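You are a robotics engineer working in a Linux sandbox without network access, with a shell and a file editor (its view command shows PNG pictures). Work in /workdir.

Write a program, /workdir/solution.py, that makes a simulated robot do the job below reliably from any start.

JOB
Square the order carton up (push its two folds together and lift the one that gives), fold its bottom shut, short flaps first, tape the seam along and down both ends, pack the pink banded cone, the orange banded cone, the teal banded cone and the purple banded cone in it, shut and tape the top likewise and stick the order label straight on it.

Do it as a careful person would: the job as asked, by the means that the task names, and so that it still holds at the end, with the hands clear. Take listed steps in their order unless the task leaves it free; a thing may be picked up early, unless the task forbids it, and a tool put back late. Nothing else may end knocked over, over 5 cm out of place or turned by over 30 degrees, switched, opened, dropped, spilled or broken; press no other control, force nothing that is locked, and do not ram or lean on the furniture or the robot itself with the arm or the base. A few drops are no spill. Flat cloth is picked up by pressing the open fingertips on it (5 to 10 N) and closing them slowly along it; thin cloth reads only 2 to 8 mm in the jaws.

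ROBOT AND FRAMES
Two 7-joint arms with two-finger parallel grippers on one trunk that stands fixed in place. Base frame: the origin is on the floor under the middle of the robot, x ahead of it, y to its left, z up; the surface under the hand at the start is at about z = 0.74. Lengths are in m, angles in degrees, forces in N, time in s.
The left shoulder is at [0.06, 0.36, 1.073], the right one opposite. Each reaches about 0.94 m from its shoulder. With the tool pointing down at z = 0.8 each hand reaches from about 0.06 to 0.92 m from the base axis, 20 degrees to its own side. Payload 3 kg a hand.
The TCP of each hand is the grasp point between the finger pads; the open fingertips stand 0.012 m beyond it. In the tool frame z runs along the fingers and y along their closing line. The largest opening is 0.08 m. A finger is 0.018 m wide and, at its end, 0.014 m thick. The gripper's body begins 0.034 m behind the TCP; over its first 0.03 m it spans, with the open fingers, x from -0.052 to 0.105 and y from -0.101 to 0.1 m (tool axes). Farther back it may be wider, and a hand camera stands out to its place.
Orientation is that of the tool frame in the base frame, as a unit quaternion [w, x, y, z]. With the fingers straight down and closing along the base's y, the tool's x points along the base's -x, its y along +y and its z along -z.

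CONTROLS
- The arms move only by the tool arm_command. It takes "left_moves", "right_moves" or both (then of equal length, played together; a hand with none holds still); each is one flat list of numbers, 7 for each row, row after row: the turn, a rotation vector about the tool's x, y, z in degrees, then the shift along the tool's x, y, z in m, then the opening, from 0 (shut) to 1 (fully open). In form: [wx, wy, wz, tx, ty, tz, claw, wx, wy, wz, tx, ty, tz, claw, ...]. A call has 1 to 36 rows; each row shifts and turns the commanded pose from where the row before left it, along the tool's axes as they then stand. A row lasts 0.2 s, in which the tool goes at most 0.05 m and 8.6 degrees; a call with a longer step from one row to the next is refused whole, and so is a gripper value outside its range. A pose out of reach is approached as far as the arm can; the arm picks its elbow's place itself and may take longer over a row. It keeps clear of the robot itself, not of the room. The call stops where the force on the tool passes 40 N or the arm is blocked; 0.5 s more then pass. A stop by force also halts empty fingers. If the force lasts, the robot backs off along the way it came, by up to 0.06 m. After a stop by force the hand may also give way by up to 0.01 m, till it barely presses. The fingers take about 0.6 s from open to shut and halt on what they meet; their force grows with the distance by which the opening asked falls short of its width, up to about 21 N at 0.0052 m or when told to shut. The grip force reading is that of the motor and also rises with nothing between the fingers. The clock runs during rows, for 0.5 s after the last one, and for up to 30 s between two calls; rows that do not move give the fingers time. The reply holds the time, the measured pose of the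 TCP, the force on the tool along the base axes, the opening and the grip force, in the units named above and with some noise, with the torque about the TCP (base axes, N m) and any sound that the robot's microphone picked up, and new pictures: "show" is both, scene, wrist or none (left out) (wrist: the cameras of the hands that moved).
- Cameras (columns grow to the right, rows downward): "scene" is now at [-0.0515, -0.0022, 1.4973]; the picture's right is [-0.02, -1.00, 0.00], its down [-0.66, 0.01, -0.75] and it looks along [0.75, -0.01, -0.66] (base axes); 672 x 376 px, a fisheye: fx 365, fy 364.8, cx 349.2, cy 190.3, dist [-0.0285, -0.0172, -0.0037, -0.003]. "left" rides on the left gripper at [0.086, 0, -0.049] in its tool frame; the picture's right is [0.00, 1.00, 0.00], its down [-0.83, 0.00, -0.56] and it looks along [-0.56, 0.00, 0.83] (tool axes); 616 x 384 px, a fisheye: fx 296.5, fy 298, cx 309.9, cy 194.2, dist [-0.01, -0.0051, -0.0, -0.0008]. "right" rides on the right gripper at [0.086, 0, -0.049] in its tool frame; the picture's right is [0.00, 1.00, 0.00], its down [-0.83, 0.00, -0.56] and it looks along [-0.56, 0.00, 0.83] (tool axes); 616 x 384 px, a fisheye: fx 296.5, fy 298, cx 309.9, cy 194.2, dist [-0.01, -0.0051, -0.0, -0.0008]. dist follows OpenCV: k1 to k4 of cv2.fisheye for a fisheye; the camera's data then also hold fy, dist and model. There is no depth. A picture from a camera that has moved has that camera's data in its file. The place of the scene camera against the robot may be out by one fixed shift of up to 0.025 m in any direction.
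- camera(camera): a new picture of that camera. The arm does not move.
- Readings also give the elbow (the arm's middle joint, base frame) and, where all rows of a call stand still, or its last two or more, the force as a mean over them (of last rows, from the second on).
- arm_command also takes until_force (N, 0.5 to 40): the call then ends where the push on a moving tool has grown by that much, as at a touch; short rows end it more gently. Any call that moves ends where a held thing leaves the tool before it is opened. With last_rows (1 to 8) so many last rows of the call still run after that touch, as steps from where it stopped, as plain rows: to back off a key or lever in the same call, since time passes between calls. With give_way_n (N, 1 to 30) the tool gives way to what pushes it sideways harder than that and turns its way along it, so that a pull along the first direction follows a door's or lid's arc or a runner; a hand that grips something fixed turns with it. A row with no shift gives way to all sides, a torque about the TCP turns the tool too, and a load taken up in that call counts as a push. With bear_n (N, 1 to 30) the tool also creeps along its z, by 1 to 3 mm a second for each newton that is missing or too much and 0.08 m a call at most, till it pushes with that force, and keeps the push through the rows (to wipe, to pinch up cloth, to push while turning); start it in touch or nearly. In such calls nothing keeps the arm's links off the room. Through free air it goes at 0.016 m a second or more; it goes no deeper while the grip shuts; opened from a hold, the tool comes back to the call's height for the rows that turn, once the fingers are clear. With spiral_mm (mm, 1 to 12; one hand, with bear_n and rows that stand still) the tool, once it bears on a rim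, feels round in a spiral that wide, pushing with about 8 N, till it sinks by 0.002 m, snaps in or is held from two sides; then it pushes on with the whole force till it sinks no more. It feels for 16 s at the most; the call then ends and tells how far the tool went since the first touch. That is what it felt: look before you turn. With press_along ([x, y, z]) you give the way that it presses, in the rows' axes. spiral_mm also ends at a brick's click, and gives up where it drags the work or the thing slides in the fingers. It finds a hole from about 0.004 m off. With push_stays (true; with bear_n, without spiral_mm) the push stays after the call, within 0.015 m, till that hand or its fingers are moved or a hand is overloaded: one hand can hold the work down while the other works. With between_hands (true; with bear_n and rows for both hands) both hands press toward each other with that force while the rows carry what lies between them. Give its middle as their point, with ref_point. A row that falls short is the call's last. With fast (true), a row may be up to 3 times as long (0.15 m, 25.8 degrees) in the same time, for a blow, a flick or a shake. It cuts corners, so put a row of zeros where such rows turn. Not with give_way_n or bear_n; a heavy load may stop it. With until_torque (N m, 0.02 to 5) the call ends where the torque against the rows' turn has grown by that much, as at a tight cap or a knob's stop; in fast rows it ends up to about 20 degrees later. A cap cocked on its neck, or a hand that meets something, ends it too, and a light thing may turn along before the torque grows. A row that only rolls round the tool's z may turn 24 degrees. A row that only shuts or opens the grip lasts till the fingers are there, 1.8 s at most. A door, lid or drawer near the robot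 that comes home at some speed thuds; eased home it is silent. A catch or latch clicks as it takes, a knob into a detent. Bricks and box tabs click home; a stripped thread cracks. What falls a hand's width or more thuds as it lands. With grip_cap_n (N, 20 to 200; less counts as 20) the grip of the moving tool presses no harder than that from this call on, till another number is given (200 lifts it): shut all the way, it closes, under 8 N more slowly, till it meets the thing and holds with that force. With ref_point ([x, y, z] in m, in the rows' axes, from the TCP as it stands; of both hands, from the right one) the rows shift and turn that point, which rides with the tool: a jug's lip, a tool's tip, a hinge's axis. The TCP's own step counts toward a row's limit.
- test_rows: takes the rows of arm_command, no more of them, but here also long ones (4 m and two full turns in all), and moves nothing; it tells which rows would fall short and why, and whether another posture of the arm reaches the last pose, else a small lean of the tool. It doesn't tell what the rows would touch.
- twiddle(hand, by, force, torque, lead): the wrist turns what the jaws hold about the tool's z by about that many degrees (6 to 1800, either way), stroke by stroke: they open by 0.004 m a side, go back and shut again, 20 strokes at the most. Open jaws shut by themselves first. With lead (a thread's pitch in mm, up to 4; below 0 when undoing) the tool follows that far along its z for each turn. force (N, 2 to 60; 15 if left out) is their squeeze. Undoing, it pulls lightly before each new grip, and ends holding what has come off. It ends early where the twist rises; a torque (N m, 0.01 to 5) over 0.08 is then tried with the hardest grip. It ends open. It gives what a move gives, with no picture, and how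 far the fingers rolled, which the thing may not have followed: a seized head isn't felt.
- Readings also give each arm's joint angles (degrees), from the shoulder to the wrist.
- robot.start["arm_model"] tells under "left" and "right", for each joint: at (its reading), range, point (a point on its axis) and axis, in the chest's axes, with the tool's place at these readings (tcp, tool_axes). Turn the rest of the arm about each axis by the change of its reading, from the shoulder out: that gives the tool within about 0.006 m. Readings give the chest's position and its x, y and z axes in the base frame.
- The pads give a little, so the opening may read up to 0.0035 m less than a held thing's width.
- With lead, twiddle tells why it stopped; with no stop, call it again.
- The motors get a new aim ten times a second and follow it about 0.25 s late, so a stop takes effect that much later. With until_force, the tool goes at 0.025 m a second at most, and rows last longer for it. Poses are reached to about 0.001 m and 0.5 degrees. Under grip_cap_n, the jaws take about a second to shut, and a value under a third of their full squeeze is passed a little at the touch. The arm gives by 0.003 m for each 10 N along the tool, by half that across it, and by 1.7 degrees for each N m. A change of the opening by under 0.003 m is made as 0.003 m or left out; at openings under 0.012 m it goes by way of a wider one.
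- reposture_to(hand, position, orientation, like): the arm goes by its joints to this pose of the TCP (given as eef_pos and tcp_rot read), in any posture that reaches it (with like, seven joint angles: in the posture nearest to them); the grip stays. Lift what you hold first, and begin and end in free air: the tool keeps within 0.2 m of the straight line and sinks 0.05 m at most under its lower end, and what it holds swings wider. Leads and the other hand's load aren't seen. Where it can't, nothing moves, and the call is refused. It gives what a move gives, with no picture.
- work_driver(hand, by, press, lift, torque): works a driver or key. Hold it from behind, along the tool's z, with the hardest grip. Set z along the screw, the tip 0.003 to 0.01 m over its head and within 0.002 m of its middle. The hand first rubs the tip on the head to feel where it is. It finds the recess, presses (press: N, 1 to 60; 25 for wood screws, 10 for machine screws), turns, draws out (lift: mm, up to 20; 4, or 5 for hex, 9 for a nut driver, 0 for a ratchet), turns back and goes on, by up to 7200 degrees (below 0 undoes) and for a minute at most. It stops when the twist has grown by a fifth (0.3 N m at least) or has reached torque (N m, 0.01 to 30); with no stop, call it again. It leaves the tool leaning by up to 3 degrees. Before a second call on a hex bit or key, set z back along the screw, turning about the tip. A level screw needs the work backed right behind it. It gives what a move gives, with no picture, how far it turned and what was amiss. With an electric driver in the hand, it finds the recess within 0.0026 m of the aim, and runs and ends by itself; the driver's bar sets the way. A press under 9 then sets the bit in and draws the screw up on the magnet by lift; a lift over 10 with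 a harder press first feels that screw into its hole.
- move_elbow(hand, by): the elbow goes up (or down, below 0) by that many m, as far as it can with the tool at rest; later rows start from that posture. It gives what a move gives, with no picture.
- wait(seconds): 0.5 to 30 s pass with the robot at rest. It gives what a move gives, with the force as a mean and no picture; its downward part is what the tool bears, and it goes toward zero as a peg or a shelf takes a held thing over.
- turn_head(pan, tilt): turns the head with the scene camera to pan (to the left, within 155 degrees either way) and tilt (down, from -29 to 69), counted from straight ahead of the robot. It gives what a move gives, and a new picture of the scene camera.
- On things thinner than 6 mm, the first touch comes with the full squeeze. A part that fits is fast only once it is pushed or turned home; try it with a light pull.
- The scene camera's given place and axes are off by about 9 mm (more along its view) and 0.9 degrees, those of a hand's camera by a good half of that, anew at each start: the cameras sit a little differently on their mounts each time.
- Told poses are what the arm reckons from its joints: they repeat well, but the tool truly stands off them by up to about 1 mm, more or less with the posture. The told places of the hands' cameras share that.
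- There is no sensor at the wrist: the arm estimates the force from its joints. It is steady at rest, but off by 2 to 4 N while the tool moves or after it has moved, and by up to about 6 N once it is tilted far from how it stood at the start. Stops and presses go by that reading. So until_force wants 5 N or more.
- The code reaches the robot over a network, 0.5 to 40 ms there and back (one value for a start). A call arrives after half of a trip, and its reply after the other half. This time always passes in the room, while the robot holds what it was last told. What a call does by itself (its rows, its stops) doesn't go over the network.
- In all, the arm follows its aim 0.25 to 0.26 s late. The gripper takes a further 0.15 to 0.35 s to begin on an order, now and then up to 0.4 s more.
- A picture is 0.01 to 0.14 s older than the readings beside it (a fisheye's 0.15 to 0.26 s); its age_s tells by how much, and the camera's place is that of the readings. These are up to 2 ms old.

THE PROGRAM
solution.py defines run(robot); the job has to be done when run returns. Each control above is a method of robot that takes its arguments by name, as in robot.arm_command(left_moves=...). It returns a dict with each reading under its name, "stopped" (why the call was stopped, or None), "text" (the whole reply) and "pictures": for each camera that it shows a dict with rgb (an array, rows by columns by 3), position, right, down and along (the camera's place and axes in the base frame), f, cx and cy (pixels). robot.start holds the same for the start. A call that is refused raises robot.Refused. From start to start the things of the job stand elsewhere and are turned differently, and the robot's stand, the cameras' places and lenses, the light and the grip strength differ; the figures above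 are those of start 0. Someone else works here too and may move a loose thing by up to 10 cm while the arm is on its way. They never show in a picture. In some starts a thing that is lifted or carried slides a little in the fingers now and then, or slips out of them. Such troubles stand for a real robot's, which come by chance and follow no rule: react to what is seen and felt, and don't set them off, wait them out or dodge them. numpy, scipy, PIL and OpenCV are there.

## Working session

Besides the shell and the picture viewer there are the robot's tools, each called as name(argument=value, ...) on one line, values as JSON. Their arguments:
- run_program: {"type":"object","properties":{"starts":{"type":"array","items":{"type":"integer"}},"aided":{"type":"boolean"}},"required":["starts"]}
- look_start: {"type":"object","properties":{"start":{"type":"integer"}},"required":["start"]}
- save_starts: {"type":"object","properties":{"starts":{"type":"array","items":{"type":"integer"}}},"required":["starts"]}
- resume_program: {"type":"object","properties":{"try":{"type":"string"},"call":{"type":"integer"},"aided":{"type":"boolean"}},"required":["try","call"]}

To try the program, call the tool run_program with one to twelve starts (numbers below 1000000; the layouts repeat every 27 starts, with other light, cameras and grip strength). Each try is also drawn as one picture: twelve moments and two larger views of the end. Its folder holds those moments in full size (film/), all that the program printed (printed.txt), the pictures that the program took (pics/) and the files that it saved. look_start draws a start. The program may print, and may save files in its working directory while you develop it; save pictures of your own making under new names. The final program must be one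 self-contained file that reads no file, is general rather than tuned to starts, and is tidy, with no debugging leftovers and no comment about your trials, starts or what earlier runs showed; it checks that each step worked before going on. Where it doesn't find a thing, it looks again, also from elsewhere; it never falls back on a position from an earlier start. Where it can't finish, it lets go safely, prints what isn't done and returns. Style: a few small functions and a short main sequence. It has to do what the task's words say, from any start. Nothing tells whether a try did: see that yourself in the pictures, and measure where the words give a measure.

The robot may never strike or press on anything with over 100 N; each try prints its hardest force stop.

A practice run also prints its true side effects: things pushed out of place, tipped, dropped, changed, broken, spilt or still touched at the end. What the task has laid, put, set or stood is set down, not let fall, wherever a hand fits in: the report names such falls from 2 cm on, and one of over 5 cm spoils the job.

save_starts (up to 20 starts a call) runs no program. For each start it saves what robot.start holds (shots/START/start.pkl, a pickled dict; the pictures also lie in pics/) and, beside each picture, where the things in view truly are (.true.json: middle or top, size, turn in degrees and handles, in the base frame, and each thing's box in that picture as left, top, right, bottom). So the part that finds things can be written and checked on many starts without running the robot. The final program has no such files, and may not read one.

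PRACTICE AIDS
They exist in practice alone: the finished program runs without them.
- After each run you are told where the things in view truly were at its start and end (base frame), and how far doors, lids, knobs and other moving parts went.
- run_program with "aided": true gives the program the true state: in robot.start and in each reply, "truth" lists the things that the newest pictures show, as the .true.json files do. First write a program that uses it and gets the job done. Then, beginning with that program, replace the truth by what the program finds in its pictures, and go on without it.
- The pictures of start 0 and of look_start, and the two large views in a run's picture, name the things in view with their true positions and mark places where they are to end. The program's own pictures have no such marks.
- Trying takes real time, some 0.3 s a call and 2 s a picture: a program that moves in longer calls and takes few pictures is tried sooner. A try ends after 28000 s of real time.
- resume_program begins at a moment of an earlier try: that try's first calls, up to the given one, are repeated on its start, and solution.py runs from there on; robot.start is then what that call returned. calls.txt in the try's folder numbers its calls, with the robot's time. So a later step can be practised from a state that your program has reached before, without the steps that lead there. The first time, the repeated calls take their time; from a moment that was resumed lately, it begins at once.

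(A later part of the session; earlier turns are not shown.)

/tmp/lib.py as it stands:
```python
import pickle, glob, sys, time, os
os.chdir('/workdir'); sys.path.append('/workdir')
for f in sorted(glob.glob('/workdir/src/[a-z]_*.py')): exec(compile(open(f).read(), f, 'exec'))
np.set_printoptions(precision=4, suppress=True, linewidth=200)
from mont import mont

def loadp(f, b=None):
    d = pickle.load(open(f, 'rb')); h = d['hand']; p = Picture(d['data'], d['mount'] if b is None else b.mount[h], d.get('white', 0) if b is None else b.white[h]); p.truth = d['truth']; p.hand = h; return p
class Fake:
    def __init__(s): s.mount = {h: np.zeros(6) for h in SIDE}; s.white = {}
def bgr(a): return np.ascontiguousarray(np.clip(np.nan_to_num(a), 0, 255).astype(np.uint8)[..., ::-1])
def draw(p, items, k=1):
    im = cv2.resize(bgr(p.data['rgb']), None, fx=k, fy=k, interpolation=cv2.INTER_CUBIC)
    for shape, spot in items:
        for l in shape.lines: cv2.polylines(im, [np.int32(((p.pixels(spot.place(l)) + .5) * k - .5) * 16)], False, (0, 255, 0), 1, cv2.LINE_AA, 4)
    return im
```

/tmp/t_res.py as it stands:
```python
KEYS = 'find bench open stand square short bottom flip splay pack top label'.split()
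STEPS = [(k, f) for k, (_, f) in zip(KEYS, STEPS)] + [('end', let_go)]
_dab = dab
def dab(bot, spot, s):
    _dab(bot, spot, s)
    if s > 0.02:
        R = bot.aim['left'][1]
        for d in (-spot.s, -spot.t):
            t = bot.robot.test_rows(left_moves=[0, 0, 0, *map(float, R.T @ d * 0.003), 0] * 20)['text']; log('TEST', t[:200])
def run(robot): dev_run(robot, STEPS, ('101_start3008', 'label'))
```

View /workdir/runs/112_start4055/film.png

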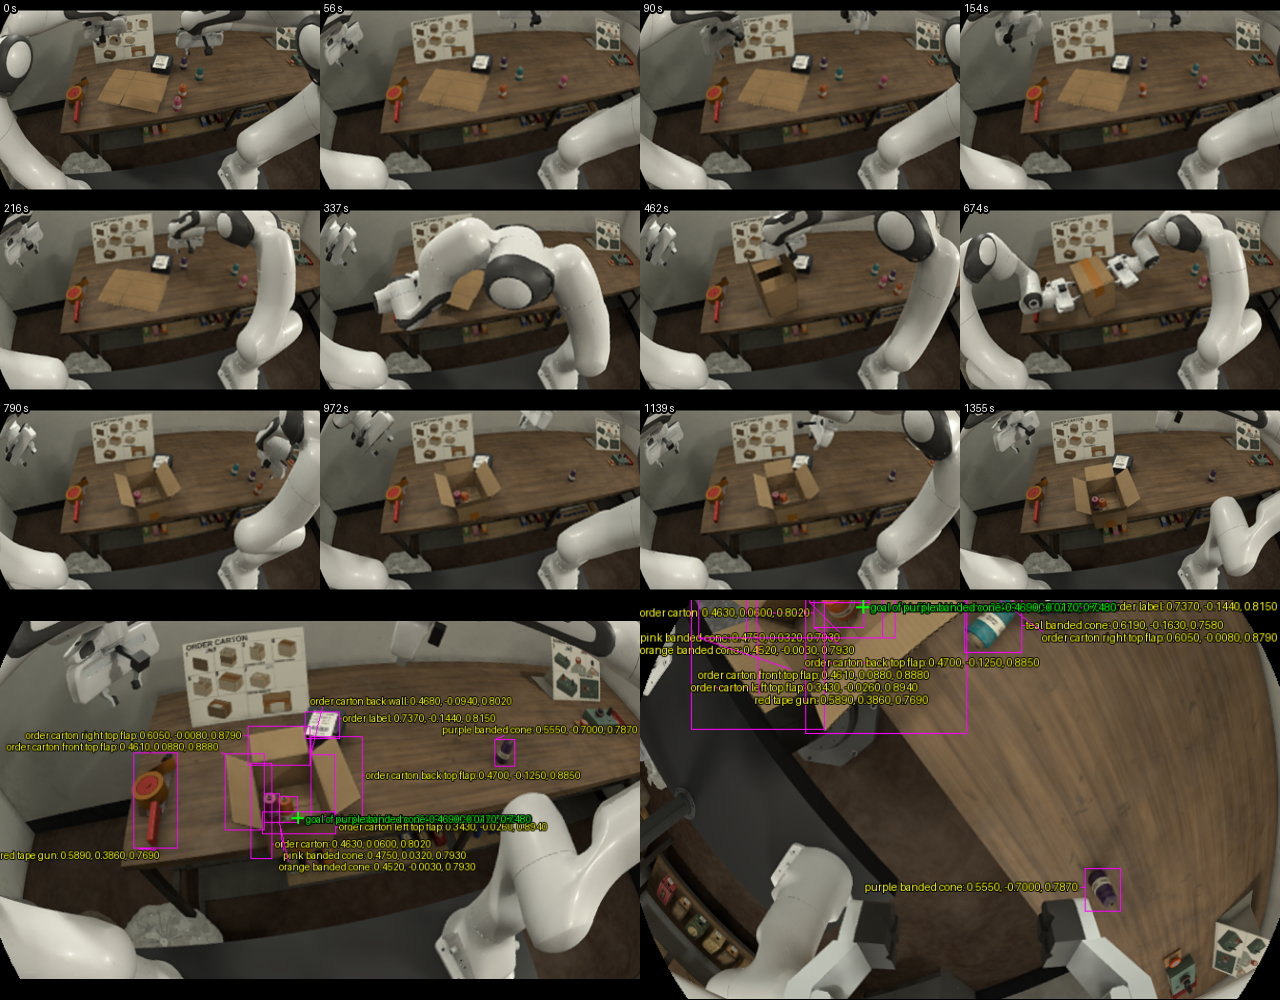

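```bash
cd /workdir && ls runs/112_start4055 runs/112_start4055/film | head -40; ls runs/112_start4055/pics | wc -l; head -5 runs/112_start4055/calls.txt; cat src/dbg.py; cat /tmp/res.sh; cat /tmp/t_cone.py
```

```text
runs/112_start4055:
calls.txt
film
film.png
pics
printed.txt
solution.py

runs/112_start4055/film:
00_0s.png
01_56s.png
02_90s.png
03_154s.png
04_216s.png
05_337s.png
06_462s.png
07_674s.png
08_790s.png
09_972s.png
10_1139s.png
11_1355s.png
318
1 2.1 s arm_command
2 3.3 s reposture_to
3 4.4 s reposture_to
4 5.2 s arm_command
5 5.9 s arm_command

# ---- debugging
import pickle, sys, time, os, traceback
np.set_printoptions(precision=4, suppress=True, linewidth=220)
TRUTH = {}; SEEN = {}; LOG = open('log.txt', 'w'); NPIC = [0]; NCALL = [0]
def log(*a): print(*a, file=LOG, flush=True)
def where(k=2):
    f = sys._getframe(k); names = []
    while f and f.f_code.co_name != 'run':
        if f.f_code.co_name not in ('call', 'dcall', 'move', 'shift', 'dmove', '<lambda>', '<listcomp>', '<dictcomp>', 'dev_run', 'dlocate', 'dplan', 'grip', '<genexpr>'): names.append(f.f_code.co_name)
        f = f.f_back
    return '/'.join(names[::-1][-2:])
_move, _call, _picture, _locate, _plan = Bot.move, Bot.call, Bot.picture, locate, Room.plan
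fmt = lambda s: '%.0f,%.0f,%.1f' % (s[0] * 1000, s[1] * 1000, s[2])
def note(rep):
    for t in rep.get('truth') or []:
        if isinstance(t, dict): TRUTH[t['name']] = t
def dcall(self, control, **a):
    NCALL[0] += 1
    try: r = _call(self, control, **a)
    except Exception as e: log('REFUSED', where(), control, str(e)[:150]); raise
    for l in self.reply['text'].split('\n'):
        if 'out of reach' in l: log('  SHORT', where(), l[:6], l[l.find('row'):][:110])
    if control == 'reposture_to' and (self.reply['stopped'] or np.abs(np.subtract(a['like'], self.reply[a['hand'] + '_joint angles'])).max() > 25):
        log('  swing', a['hand'], np.round(a['like']), 'got', np.round(self.reply[a['hand'] + '_joint angles']), self.reply['stopped'] or '')
    return r
def dmove(self, paths, *a, **k):
    r = _move(self, paths, *a, **k); rep = self.reply; w = where(); s = '[%d %.0f] %s' % (NCALL[0], rep['clock'], w); bad = not r
    for h, path in paths.items():
        q, Q = path[-1] if isinstance(path, list) else path; p, R = self.pose(h)
        ang = np.degrees(np.linalg.norm(Rotation.from_matrix(R.T @ Q).as_rotvec()))
        s += ' | %s %s e%s a%.0f F%s o%.0f' % (h[0], ','.join('%.0f' % v for v in p * 1000), ','.join('%.0f' % v for v in (p - q) * 1000), ang, ','.join('%.0f' % v for v in self.force(h)), self.opening(h) * 1000)
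        if ('run_tape' in w or 'roll' in w) and h == 'left': s += ' T%.2f O%.1f' % (vec(*rep['left_torque']) @ R[:, 2], self.opening(h) * 1000)
        if ang > 4 or np.linalg.norm(p - q) > .015: s += ' !q' + ','.join('%.0f' % v for v in rep[h + '_joint angles']); bad = True
    heard = [l[:60] for l in rep['text'].split('\n') if l.startswith('heard')]
    if bad or heard or not ('fly' in w or 'clear' in w.split('/')[-1:] or 'survey' in w): log(s.replace('-0,', '0,').replace('-0 ', '0 '), ('STOP ' + rep['stopped'][:70]) if rep['stopped'] else '', *heard)
    return r
def dpicture(self, hand):
    self.call('wait', seconds=0.5); NCALL[0] += 1
    rep = self.robot.camera(camera=hand); data = rep['pictures'][hand]; TRUTH.clear(); note(rep); NPIC[0] += 1
    for n, t in TRUTH.items():
        if n in ('order label', 'label feeder', 'red tape gun') or 'banded cone' in n:
            v = vec(*t['centre'], t.get('yaw', 0) / 1000 * ('cone' not in n), t.get('tilt', 0) / 1000) * 1000
            if n in SEEN and np.abs(v - SEEN[n]).max() > 4 and not (n == 'red tape gun' and self.opening('left') < .03): log('  MOVED', where(), n, np.round(SEEN[n]), np.round(v))
            if not (n == 'red tape gun' and self.opening('left') < .03): SEEN[n] = v
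    pickle.dump(dict(data=data, mount=self.mount[hand], white=self.white[hand], truth=dict(TRUTH), hand=hand), open('p%03d_%s_%s.pkl' % (NPIC[0], where().replace('/', '.'), hand), 'wb'))
    p = Picture(data, self.mount[hand], self.white[hand]); p.truth = dict(TRUTH); p.n = NPIC[0]; return p
def true_carton(T):
    P = {k: np.array(t['centre'] if 'wall' in n else t['pivot']) for k in ('left', 'right', 'front', 'back') for n, t in T.items() if n.startswith('order carton ' + k) and ('flap' in n or 'centre' in t)}
    A = [unit(t['axis']) for n, t in T.items() if 'flap' in n and n.split()[2] in ('front', 'back')]
    C = [(P[a] + P[b]) / 2 for a, b in (('left', 'right'), ('front', 'back')) if a in P and b in P]
    return fmt([*C[-1][:2], (np.degrees(np.arctan2(A[0][1], A[0][0])) + 60) % 180 - 60]) if C and A else '?'
def dlocate(pictures, shape, guess, spread, angles=(0, 0)):
    f = _locate(pictures, shape, guess, spread, angles); T = {}
    for p in pictures: T.update(getattr(p, 'truth', {}))
    w = where(); c = 'carton' if any('card' == k for k in shape(0).patches) else ''
    log('  fit', w, [getattr(p, 'n', 0) for p in pictures if hasattr(p, 'n')], *shape(0).patches, fmt(f.spot), 'a%.0f c%.2f s%.2f' % f[1:], 'guess', fmt(guess), *(['true', true_carton(T), ' '.join('%s=%.0f' % (''.join(x[0] for x in n[13:].split()), t['now']) for n, t in sorted(T.items()) if 'now' in t and abs(t['now']) > 1.5)] if c and T else []))
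    if hasattr(pictures[0], 'n'): pickle.dump(dict(pics=[p.n for p in pictures], lines=[f.spot.place(l) for l in shape(f.angle).lines], fit=(tuple(f.spot), *f[1:]), guess=tuple(guess), spread=spread, angles=angles, shape=(shape.__qualname__.split('.')[0], {k: c.cell_contents for k, c in zip(shape.__code__.co_freevars, shape.__closure__ or ()) if k in ('top', 'out')})), open('f%03d.pkl' % pictures[-1].n, 'wb'))
    return f
def dplan(self, *a):
    s, c = _plan(self, *a); log('  plan', where(), fmt(s), 'cost %.2f here %.2f' % (c(s), c(self.spots['carton']))); return s, c
Bot.move, Bot.call, Bot.picture, locate, Room.plan = dmove, dcall, dpicture, dlocate, dplan
_slip = gun_slip
def gun_slip(bot):
    r = _slip(bot); log('  slip %.1f mm %.1f deg grip %.1f' % (r['slide'] * 1000, r['droop'], bot.reply['left_finger_force'])); return r
_taped = taped
def taped(room, pictures, points):
    r = _taped(room, pictures, points); P = room.spots['carton'].place(points + Y * .006)
    log('  taped', where(), [p.n for p in pictures], r, ''.join('%d' % min(9, v * 10) for v in np.nan_to_num([p.sample(P, 'tape') for p in pictures]).max(0)))
    pickle.dump((pictures[0].n, tuple(room.spots['carton']), points), open('tape%03d.pkl' % pictures[0].n, 'wb')); return r
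_attempts = attempts; ONCE = []
def attempts(what, count=3):
    for k in _attempts(what, count):
        if k > ('could not be slid' in what or 'would not stay' in what or 'brought' in what): log('AGAIN', what)
        if k and any(w in what for w in ONCE): raise Failed('debug stop')
        yield k
def dev_run(robot, steps, resume=None):
    """steps: list of (name, fn(room)); resume: (run folder, step name)"""
    if resume:
        st = pickle.load(open('/workdir/runs/%s/st_%s.pkl' % resume, 'rb')); start = dict(robot.start)
        robot.start.update({k: v for k, v in pickle.load(open('/workdir/shots/0/start.pkl', 'rb')).items() if k not in start})
    bot = Bot(robot); room = Room(bot)
    if resume:
        bot.aim, bot.claw, bot.mount, bot.white, NCALL[0], NPIC[0] = st['bot']; room.spots = {k: Spot(*v) for k, v in st['spots'].items()}; room.__dict__.update(st['more']); room.gun_place = room.spots['gun']
        steps = steps[[n for n, _ in steps].index(resume[1]):]
    for name, fn in steps:
        pickle.dump(dict(bot=(bot.aim, bot.claw, bot.mount, bot.white, NCALL[0], NPIC[0]), spots={k: tuple(v) for k, v in room.spots.items()}, more={k: v for k, v in room.__dict__.items() if k in ('angle',)}), open('st_%s.pkl' % name, 'wb'))
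        log('=====', name, 'after call', NCALL[0])
        try: fn(room)
        except Exception as e: log(traceback.format_exc()[-500:]); print('FAILED', name, repr(e)[:100]); return
#!/bin/bash
# usage: res.sh steps-file run step   -> builds solution.py for a resume, prints the call number
cd /workdir; sed "s/dev_run(robot, STEPS)/dev_run(robot, STEPS, ('$2', '$3'))/" $1 > /tmp/t_res.py; ./mk.sh src/[a-z]_*.py src/dbg.py /tmp/t_res.py; grep "===== $3" runs/$2/log.txt
def stress(room):
    bot = room.bot; rng = np.random.default_rng(int(abs(room.spots['label'].x) * 1e5))
    for n, colour in enumerate(sorted(CONES, key=lambda c: -room.spots[c].y)):
        lab = room.spots['label']
        for _ in range(200):
            a = rng.uniform(-120, 120); way = rot(Z, lab.yaw + a) @ X
            p = lab.at(0.02) - way * rng.uniform(0.13, 0.17)
            if all(not room.spots[c].near(Spot(*p[:2]), 0.1, 999) for c in CONES if c != colour) and p[0] > room.spots['edge'].x + 0.12: break
        choices = [rot(Z, turn) @ frame(-Z, -X) for turn in (0, 30, -30, 60, -60, 90, -90)] + [rot(Z, turn) @ slanted(X, 62, -X) for turn in (25, 0, 50)] + [slanted(-X, 68, -X)]
        try:
            axes = pick_cone(room, colour, 0.075, choices, Spot(*p[:2]))
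            d = rot(Z, rng.uniform(-100, 100)) @ way
            bot.move({'right': [(p + Z * 0.19, axes), (p + Z * 0.135, rot(np.cross(Z, d), 40) @ axes)]})
            bot.grip('right', 0.85); bot.call('wait', seconds=3)
        except Failed as e: log('PICK FAILED', e)
        log('DROPPED', colour, p, 'label', fmt(lab))
        try: recover_cone(room, colour); log('RECOVERED', colour, fmt(room.spots[colour]))
        except Failed as e: log('NOT RECOVERED', e)
_t = Room.tightness
_lift = lift_cone
def lift_cone(bot, pose):
    f = sys._getframe(1)
    if 'stands' in f.f_locals: log('CHOICE', f.f_locals['stands'], f.f_locals['room'].tightness(pose, f.f_locals['colour']))
    return _lift(bot, pose)
STEPS = [('find', Room.find_all), ('stress', stress), ('see', lambda room: room.survey(vec(0, 0, 0))), ('end', let_go)]
def run(robot): dev_run(robot, STEPS)
```

```bash
cd /workdir && sed -n 1,98p src/d_paths.py; sed -n 175,311p src/b_see.py | grep -n "def cone_shape" -A32
```

```text
# ---------------------------------------------------------------- paths, each in the frame of the thing it works on

def slanted(way, degrees, x):
    """The tool's axes with the fingers along a level way, dipped by that much."""
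    return frame(way * cos(degrees) - Z * sin(degrees), x)


def footprint(points):
    """Points all over a carton with these corners, below the table's top so that its edge counts too."""
    inner = [point * part for point in points for part in (0, 0.5)]
    return np.vstack(outline(*points, points[0], piece=0.09) + inner) * [1, 1, 0] - 0.05 * Z


def drag_paths(up):
    """Shut fingertips on both ends of the flat carton."""
    return pair(tip_pose(vec(0, 0.15, 0.014 + up), rot(X, 8) @ frame(-Z, Y)))


def fold_paths(angle, gap):
    """Fingertips against the folds of the lying carton that is opened by the angle.

    The fingers lean so that the left ones push only the lower sheet and the right ones only the upper.
    The left hand gives way as the rising wall meets its palm."""
    def tip(side, t, z, lean):
        axes = rot(X, lean) @ frame(-Z, Y * side)
        return [tip_pose(vec(0, side * (t + gap), z) + 0.009 * axes[:, 0], axes)]

    palm = max(0, 0.034 - 0.055 * cos(angle) / sin(angle))
    height = 0.15 * sin(angle) + np.interp(angle, (10, 30, 55, 86), (0.002, -0.004, -0.005, -0.007))
    return {"left": tip(1, 0.183 + palm, 0.002 + palm / 2, -6),
            "right": tip(-1, 0.033 + 0.15 * cos(angle) + 0.008 * sin(angle), height, np.interp(angle, (12, 45), (-8, 0)))}


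def pinch_path(angle, side):
    """The hand of that side on its way to the upper bottom flap of the lying carton."""
    point, axes = vec(-0.117, 0.12 - 0.15 * cos(angle), 0.012 + 0.15 * sin(angle)), slanted(X, 35, Y * side) @ rot(Y, 15)
    ready = point - 0.05 * axes[:, 2], axes
    return [raised(ready, 0.06), ready, (point, axes)]


def stand_path(angle, side):
    point, axes = pinch_path(angle, side)[-1]
    pivot = vec(0.135, point[1], 0)
    return [(pivot + rot(Y, turn) @ (point - pivot) - X * 0.2 * turn / 90 + Z * min(0.015, turn / 1000),
             rot(Y, turn * 55 / 90) @ axes) for turn in np.linspace(7.5, 90, 12)]


def diagonal(angle):
    """Half the standing carton's diagonal between its first folds, and its turn from the long walls."""
    corner = corners(angle, 0)[0]
    return np.linalg.norm(corner), np.degrees(np.arctan2(corner[1], corner[0]))


def corner_pose(angle, gap=0.0):
    """Shut fingertips on a fold of the standing carton, whose diagonal lies along t."""
    return tip_pose(vec(0, diagonal(angle)[0] + 0.002 + gap, 0.16), slanted(-Y, 12, Z))


def clasp(height, gap, roll=0.0, dip=7):
    """Fingertips on both long walls, nearly level so that their pads bear, with the hands rolled about t."""
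    return {hand: [tip_pose(vec(0, (0.08 + gap) * side, height), rot(Y, roll) @ slanted(-Y * side, dip * cos(roll), Z))]
            for hand, side in SIDE.items()}


def high_clasp(top, gap):
    """Just under the shut carton's top and toward its near end, to keep the hands off the things beside it."""
    return Spot(-0.04, 0, 0, 0).paths(clasp(top - 0.013, gap, dip=13))


def flap_pose(hinge, out, angle, radius, axes, face, gap=0.0, finger=0):
    """Fingertips on the outer (face 1) or inner (-1) side of a flap that is folded inward by that angle."""
    along, normal = Z * cos(angle) - out * sin(angle), (out * cos(angle) + Z * sin(angle)) * face
    gap += 0.002 + 0.009 * abs(normal @ axes[:, 0]) + 0.007 * abs(normal @ axes[:, 1])
    if face > 0:
        lean = np.degrees(np.arcsin(-axes[:, 2] @ out))
        gap += (FLAP - radius) * np.tan(np.radians(max(0, -angle - lean)))
    return tip_pose(hinge + radius * along + gap * normal + finger * 0.047 * axes[:, 1] * np.sign(axes[:, 1] @ out), axes)


def short_pose(top, angle, face, gap=0.0):
    axes = rot(Y, 5) @ frame(-Z, Y * cos(20) + X * sin(20))
    radius = np.interp(angle, (0, 90, 170), (0.058, 0.04, 0.033))
    return flap_pose(vec(0.107, 0, top - 0.004), X, angle, radius, axes, face, gap, finger=1)


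def long_pose(top, angle, face, gap=0.0):
    axes = slanted(-Y, 27 if face > 0 else 75, Y)
    return flap_pose(vec(0, 0.077, top), Y, angle, np.interp(angle, (0, 30, 90), (0.058, 0.043, 0.038)), axes, face, gap)


def pin_pose(top, s, t, heading, lean, up):
    """Fingertips on the shut flaps, pointing toward the heading."""
    way = rot(Z, heading) @ X
    return tip_pose(vec(s, t, top + 0.002 + 0.009 * sin(lean) + up), slanted(way, 90 - lean, -way))


29:def cone_shape(colour):
30-    yarn = np.vstack([ring(Z * 0.084, 0.013), ring(Z * 0.07, 0.014), ring(Z * 0.008, 0.018)])
31-    return lambda _: Shape({colour: yarn}, circle(Z * 0.085, 0.0165) + circle(Z * 0.095, 0.004))
32-
33-
34-def fallen_shape(colour):
35-    """A cone on its side, from its middle, with the tip toward s."""
36-    def arc(s, most=60):
37-        radius = 0.0192 - 0.097 * s
38-        return [vec(s, radius * sin(angle), 0.018 - 0.087 * s + radius * cos(angle)) for angle in np.linspace(-most, most, 4)]
39-
40-    sides = [line for end in (0, 3) for line in outline(arc(-0.038, 90)[end], arc(0.036, 90)[end], piece=0.025)]
41-    yarn = [point for s in (-0.034, -0.02, 0.017, 0.031) for point in arc(s)]
42-    return lambda _: Shape({colour: yarn, "white": arc(-0.001, 40)}, sides + [arc(-0.0115), arc(0.0085)])
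43-
44-
45-def gun_shape(side):
46-    """The tape gun lying with its roll up (side 1), from the middle of its roller, or turned over about its handle (-1)."""
47-    hub, top = vec(-0.105, 0.033 + 0.0258 * side, 0.055), 0.042 if side > 0 else 0.031
48-    core, rims = ring(hub, 0.028), circle(hub, 0.038) + circle(hub, 0.0535)
49-    if side < 0:
50-        core, rims = core[5:], [line for line in rims if line[:, 1].mean() < hub[1]]
51-    return lambda _: Shape({"red": [*core, *lattice(np.linspace(-0.27, -0.18, 4), (0.027, 0.039), top - 0.002)]},
52-                           rims + rectangle((-0.292, -0.166), (0.022, 0.044), top))
53-
54-
55-def label_shape(_):
56-    """The label on its feeder."""
57-    white = lattice((-0.05, -0.038, 0, 0.025, 0.05), (-0.032, 0.032), 0.075)
58-    slate = lattice((-0.015, 0.02, 0.05), (-0.049, 0.049), 0.075) + lattice([0.07], (-0.04, 0, 0.04), 0.075)
59-    return Shape({"white": white, "slate": slate}, rectangle((-0.057, 0.057), (-0.038, 0.038), 0.075))
60-
61-
```

```bash
cd /workdir && cat mont.py; ls runs/112_start4055/pics | grep png | tail -90 | tr '\n' ' '; echo; ls runs/112_start4057/pics | grep png | tail -80 | tr '\n' ' '; sed -n 112,166p src/d_paths.py | grep -n "def packing_poses" -B25 -A22
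```

```text
import sys, cv2, numpy as np
def mont(files, out, cols=3, scale=1.0, crop=None):
    ims=[]
    for f in files:
        im=cv2.imread(f) if isinstance(f,str) else f
        if crop: im=im[crop[1]:crop[3],crop[0]:crop[2]]
        im=cv2.resize(im,None,fx=scale,fy=scale,interpolation=cv2.INTER_CUBIC if scale>1 else cv2.INTER_AREA)
        if isinstance(f,str): cv2.putText(im,f[-26:],(4,14),0,0.45,(0,255,255),1)
        ims.append(im)
    h=max(i.shape[0] for i in ims); w=max(i.shape[1] for i in ims)
    rows=(len(ims)+cols-1)//cols
    M=np.zeros((rows*h,cols*w,3),np.uint8)
    for k,i in enumerate(ims):
        M[k//cols*h:k//cols*h+i.shape[0],k%cols*w:k%cols*w+i.shape[1]]=i
    cv2.imwrite(out,M)
if __name__=='__main__':
    mont(sys.argv[4:],sys.argv[1],int(sys.argv[2]),float(sys.argv[3]))
506_right.png 520_right.png 523_right.png 530_right.png 539_right.png 542_right.png 549_left.png 551_right.png 554_left.png 556_right.png 560_left.png 562_right.png 567_right.png 570_right.png 576_left.png 578_right.png 584_right.png 590_right.png 595_right.png 601_right.png 607_right.png 622_right.png 625_right.png 631_right.png 640_right.png 643_right.png 651_left.png 653_right.png 656_left.png 658_right.png 661_left.png 663_right.png 668_right.png 671_right.png 677_left.png 679_right.png 686_right.png 691_right.png 696_right.png 701_right.png 706_right.png 709_right.png 716_left.png 718_right.png 721_left.png 723_right.png 726_left.png 728_right.png 734_right.png 737_right.png 751_left.png 753_right.png 756_left.png 758_right.png 761_left.png 763_right.png 768_right.png 772_right.png 786_left.png 788_right.png 791_left.png 793_right.png 796_left.png 798_right.png 803_right.png 806_right.png 821_left.png 823_right.png 826_left.png 828_right.png 831_left.png 833_right.png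 838_right.png 841_right.png 856_left.png 858_right.png 861_left.png 863_right.png 866_left.png 868_right.png 873_right.png 876_right.png 890_left.png 892_right.png 895_left.png 897_right.png 900_left.png 902_right.png 908_right.png 911_right.png 
436_left.png 446_left.png 448_right.png 455_left.png 463_left.png 470_left.png 472_right.png 489_left.png 491_right.png 506_left.png 508_right.png 526_left.png 528_right.png 534_right.png 544_right.png 547_right.png 554_left.png 556_right.png 559_left.png 561_right.png 564_left.png 566_right.png 572_right.png 575_right.png 581_left.png 583_right.png 589_right.png 594_right.png 600_right.png 606_right.png 611_right.png 614_right.png 621_left.png 623_right.png 626_left.png 628_right.png 631_left.png 633_right.png 638_right.png 641_right.png 648_left.png 650_right.png 656_right.png 661_right.png 667_right.png 672_right.png 677_right.png 681_right.png 688_left.png 690_right.png 693_left.png 695_right.png 698_left.png 700_right.png 705_right.png 708_right.png 714_left.png 716_right.png 723_right.png 728_right.png 734_right.png 739_right.png 744_right.png 747_right.png 754_left.png 756_right.png 759_left.png 761_right.png 764_left.png 766_right.png 772_right.png 775_right.png 781_left.png 783_right.png 789_right.png 794_right.png 800_right.png 805_right.png 810_right.png 814_right.png 1-    """The left hand with the gun's roller at s along the seam and z over it, the handle leaning forward.
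2-
3-    The gun has slid along the jaws, drooped between them and pried them apart by the last three."""
4-    axes = rot(Y, lean) @ frame(-Y, -Z)
5-    return vec(s, t, top + z) - axes @ (ROLLER + X * slide), axes @ rot(Z, pry) @ rot(Y, droop)
6-
7-
8-def handle_pose(up=0.0, ahead=0.0, lean=8):
9-    """The left hand round the lying gun's handle, leaning back so that its camera can see the roll."""
10-    return vec(ahead - 0.182, 0.033, 0.03 + up), frame(-Z, X) @ rot(Y, lean)
11-
12-
13-def fallen_pose(dip, skew, side=1):
14-    """The hand round a lying cone, with its camera toward the tip (side 1) or the foot (-1)."""
15-    return vec(0.0225, 0, 0.018), rot(Z, skew) @ slanted(-X, dip, X * side)
16-
17-
18-def fallen_ways():
19-    """Ways with a lying cone: the pose to take it by, the pose to put it down by, and whether that stands it up."""
20-    righting = [(fallen_pose(dip, skew), (Z * 0.07, rot(Y, -95) @ fallen_pose(dip, 0)[1]), True)
21-                for dip, skew in product((70, 82), (0, -25, 25))]
22-    return righting + [(fallen_pose(dip, skew, side), fallen_pose(dip, 0, side), False)
23-                       for skew, dip, side in product((0, -25, 25, -42, 42), (85, 68, 100), (1, -1))]
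24-
25-
26:def packing_poses(s, t):
27-    """The axes to take a cone with, and the pose that stands it there with the hand clear of the walls."""
28-    axes, lean = rot(X, 333 * t - 5) @ frame(-Z, -Y), rot(Y, -7 * np.sign(s))
29-    return axes, (vec(s, t, 0.008) + lean @ Z * 0.086, lean @ axes)
30-
31-
32-LABEL_LINE = -0.037              # the label's place across the top, to the right of the seam
33-
34-
35-def label_pose(point, dip):
36-    return point, slanted(X, dip, -Y) @ rot(Y, 15)
37-
38-
39-def lay_path():
40-    """The label's near end, as the label is rolled down beside the seam."""
41-    steps = [(0.057 - 0.106 * cos(slope), 0.106 * sin(slope), dip) for slope, dip in ((44, 35), (36, 35), (28, 38), (20, 42))]
42-    return [label_pose(vec(s, LABEL_LINE, UPRIGHT + 0.002 + z), dip) for s, z, dip in steps + [(-0.043, 0.03, 48)]]
43-
44-
45-def peel_path():
46-    """Draws the lower finger out from under the laid label, whose glue sticks to it."""
47-    steps = (-0.055, 0.036, 52), (-0.075, 0.042, 55), (-0.1, 0.062, 55)
48-    return [label_pose(vec(s, LABEL_LINE, UPRIGHT + z), dip) for s, z, dip in steps]
```

```bash
cd /workdir && P=runs/112_start4055/pics; Q=runs/112_start4057/pics; python3 mont.py v/a.png 3 0.7 $P/640_right.png $P/668_right.png $P/671_right.png $P/734_right.png $P/768_right.png $P/803_right.png $P/838_right.png $P/873_right.png $P/908_right.png $Q/544_right.png $Q/572_right.png $Q/575_right.png $Q/589_right.png $Q/638_right.png $Q/705_right.png
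```

```text
(no output)
```

View /workdir/v/a.png

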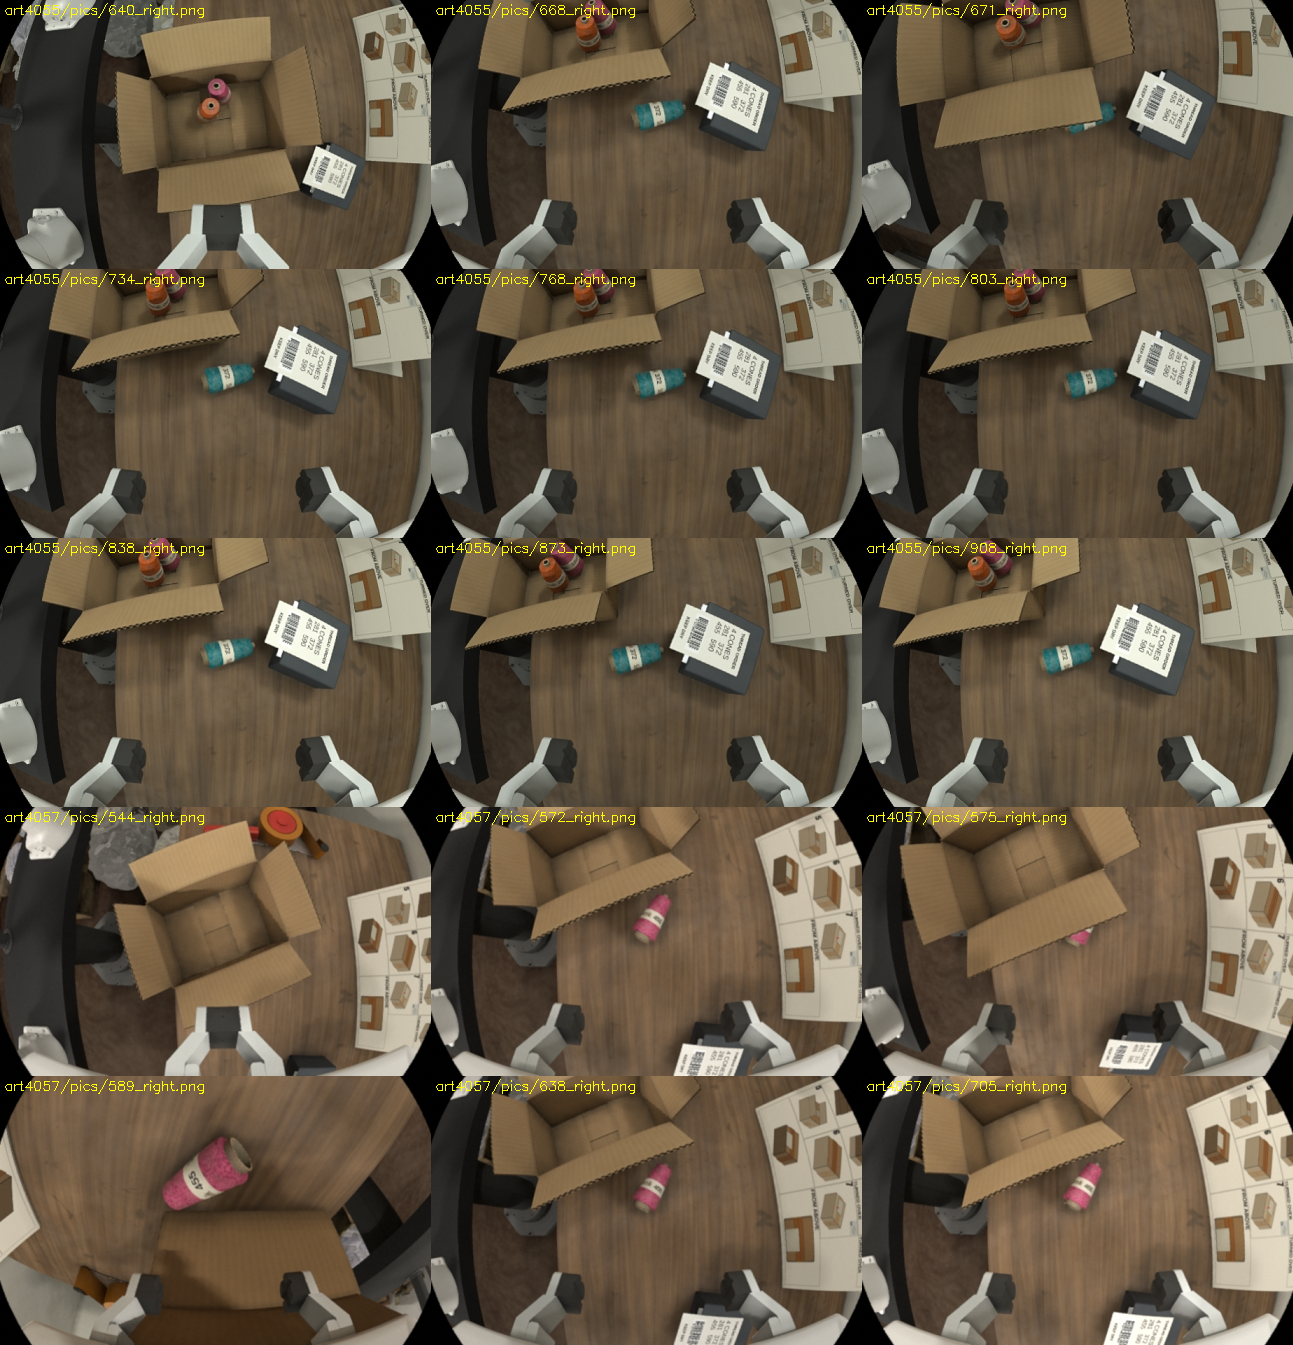

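```bash
cd /workdir && cat /tmp/p1.py; cat /tmp/sv.py | head -30; sed -n 160,168p src/d_paths.py; sed -n 175,203p src/b_see.py
```

```text
exec(open('/tmp/lib.py').read())
ST=pickle.load(open('shots/0/start.pkl','rb')); B=pickle.load(open('/tmp/mounts.pkl','rb'))
if not os.path.exists('/tmp/rooms.pkl'):
    R={}
    for d in sorted(B):
        b=Fake(); b.__dict__=B[d]; P=[loadp(f,b) for f in sorted(glob.glob(d+'/p0*.pkl'))]
        R[d[14:]]={n:tuple(locate(P,*s).spot) for n,s in SEARCH.items()}
    pickle.dump(R,open('/tmp/rooms.pkl','wb'))
R=pickle.load(open('/tmp/rooms.pkl','rb'))
b=Fake(); b.arms={h:Arm(ST,h) for h in SIDE}
def ik(paths):
    o=''
    for h,path in paths.items():
        q=vec(*b.arms[h].posture(path)); E=0; m=99
        for p in path:
            q,e=b.arms[h].inverse(p,q); E=max(E,e); m=min(m,(q-b.arms[h].limits[:,0]).min(),(b.arms[h].limits[:,1]-q).min())
        o+=' %s e%.0f m%.0f'%(h[0],E*1000,m)
    return o
fmt=lambda s:'%.0f,%.0f,%.0f'%(s[0]*1000,s[1]*1000,s[2])
if __name__=='__main__':
  for n,S in R.items():
    room=Room(b); room.spots={k:Spot(*v) for k,v in S.items()}; print(n,*[k+' '+fmt(room.spots[k]) for k in ('edge','leaflet','gun','label','carton')])
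    def do(name,needs,wish,turn=25):
        t=time.time(); s,c=room.plan(*needs,wish,turn); g=room.gaps(s.place(np.vstack([needs[1],swept(needs[0])])),CONES)
        print('    %-6s'%name,fmt(s),'cost %.2f'%c,np.round(g*1000).astype(int),'%.0fs'%(time.time()-t)); return s
    o=do('open',OPEN_NEEDS,room.spots['carton'],60); w=do('sealB',seal_needs(INVERTED),(.56,.06,12),12); do('square',SQUARE_NEEDS,(w.x,w.y,-10),20)
    f=do('flip',FLIP_NEEDS,w,20); do('sealT',seal_needs(UPRIGHT),(f.x,f.y,12),12)
exec(open('/tmp/lib.py').read())
import warnings; warnings.simplefilter('ignore')
def surveys():
    seen=set()
    for run in sorted(glob.glob('runs/0[3-9]*')+glob.glob('runs/1*'),reverse=True):
        st=run.split('start')[1]; al=sorted(glob.glob(run+'/p0*')); fs=[f for f in al if 'survey' in f]
        if st in seen or len(fs)<6 or 'p001' not in fs[0]: continue
        cal={}
        for f in al[6:]:
            d=pickle.load(open(f,'rb')); cal.setdefault(d['hand'],(d['mount'],d.get('white',0)))
            if len(cal)==2: break
        if len(cal)<2 or np.ndim(cal['left'][1])==0: continue
        seen.add(st)
        for k in range(0,len(fs),6):
            shots=[pickle.load(open(f,'rb')) for f in fs[k:k+6]]; T={}
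            for d in shots: T.update(d['truth'])
            if T and 'find_all' in fs[k] or k==0: yield st,[Picture(d['data'],*cal[d['hand']]) for d in shots],T


def dab_pose(s, up=0.0):
    """The left fingertips on the label, leaning away from the right hand."""
    return pin_pose(UPRIGHT, s, LABEL_LINE, -120, 30, up + 0.002)


# What a step wants room for, how the carton may be turned for it, and what is to be taken from beside the carton.
Need = namedtuple("Need", "paths body yaws takes", defaults=(None,))

def outline(*corners, piece=0.04):
    """A run of straight edges, cut into lines of four points."""
    lines = []
    for a, b in zip(corners, corners[1:]):
        knots = np.linspace(a, b, max(1, round(np.linalg.norm(np.subtract(a, b)) / piece)) + 1)
        lines += [np.linspace(p, q, 4) for p, q in zip(knots, knots[1:])]
    return lines


def ring(centre, radius, count=8):
    angles = np.arange(count)[:, None] * 360 / count
    return centre + radius * (X * cos(angles) + Y * sin(angles))


def circle(centre, radius):
    points = ring(centre, radius, 18)
    return [np.roll(points, -n, 0)[:4] for n in range(0, 18, 3)]


def lattice(xs, ys, z):
    return [vec(x, y, z) for x in xs for y in ys]


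def rectangle(xs, ys, z):
    return outline(*[vec(xs[i], ys[j], z) for i, j in ((0, 0), (1, 0), (1, 1), (0, 1), (0, 0))])


def cone_shape(colour):
```

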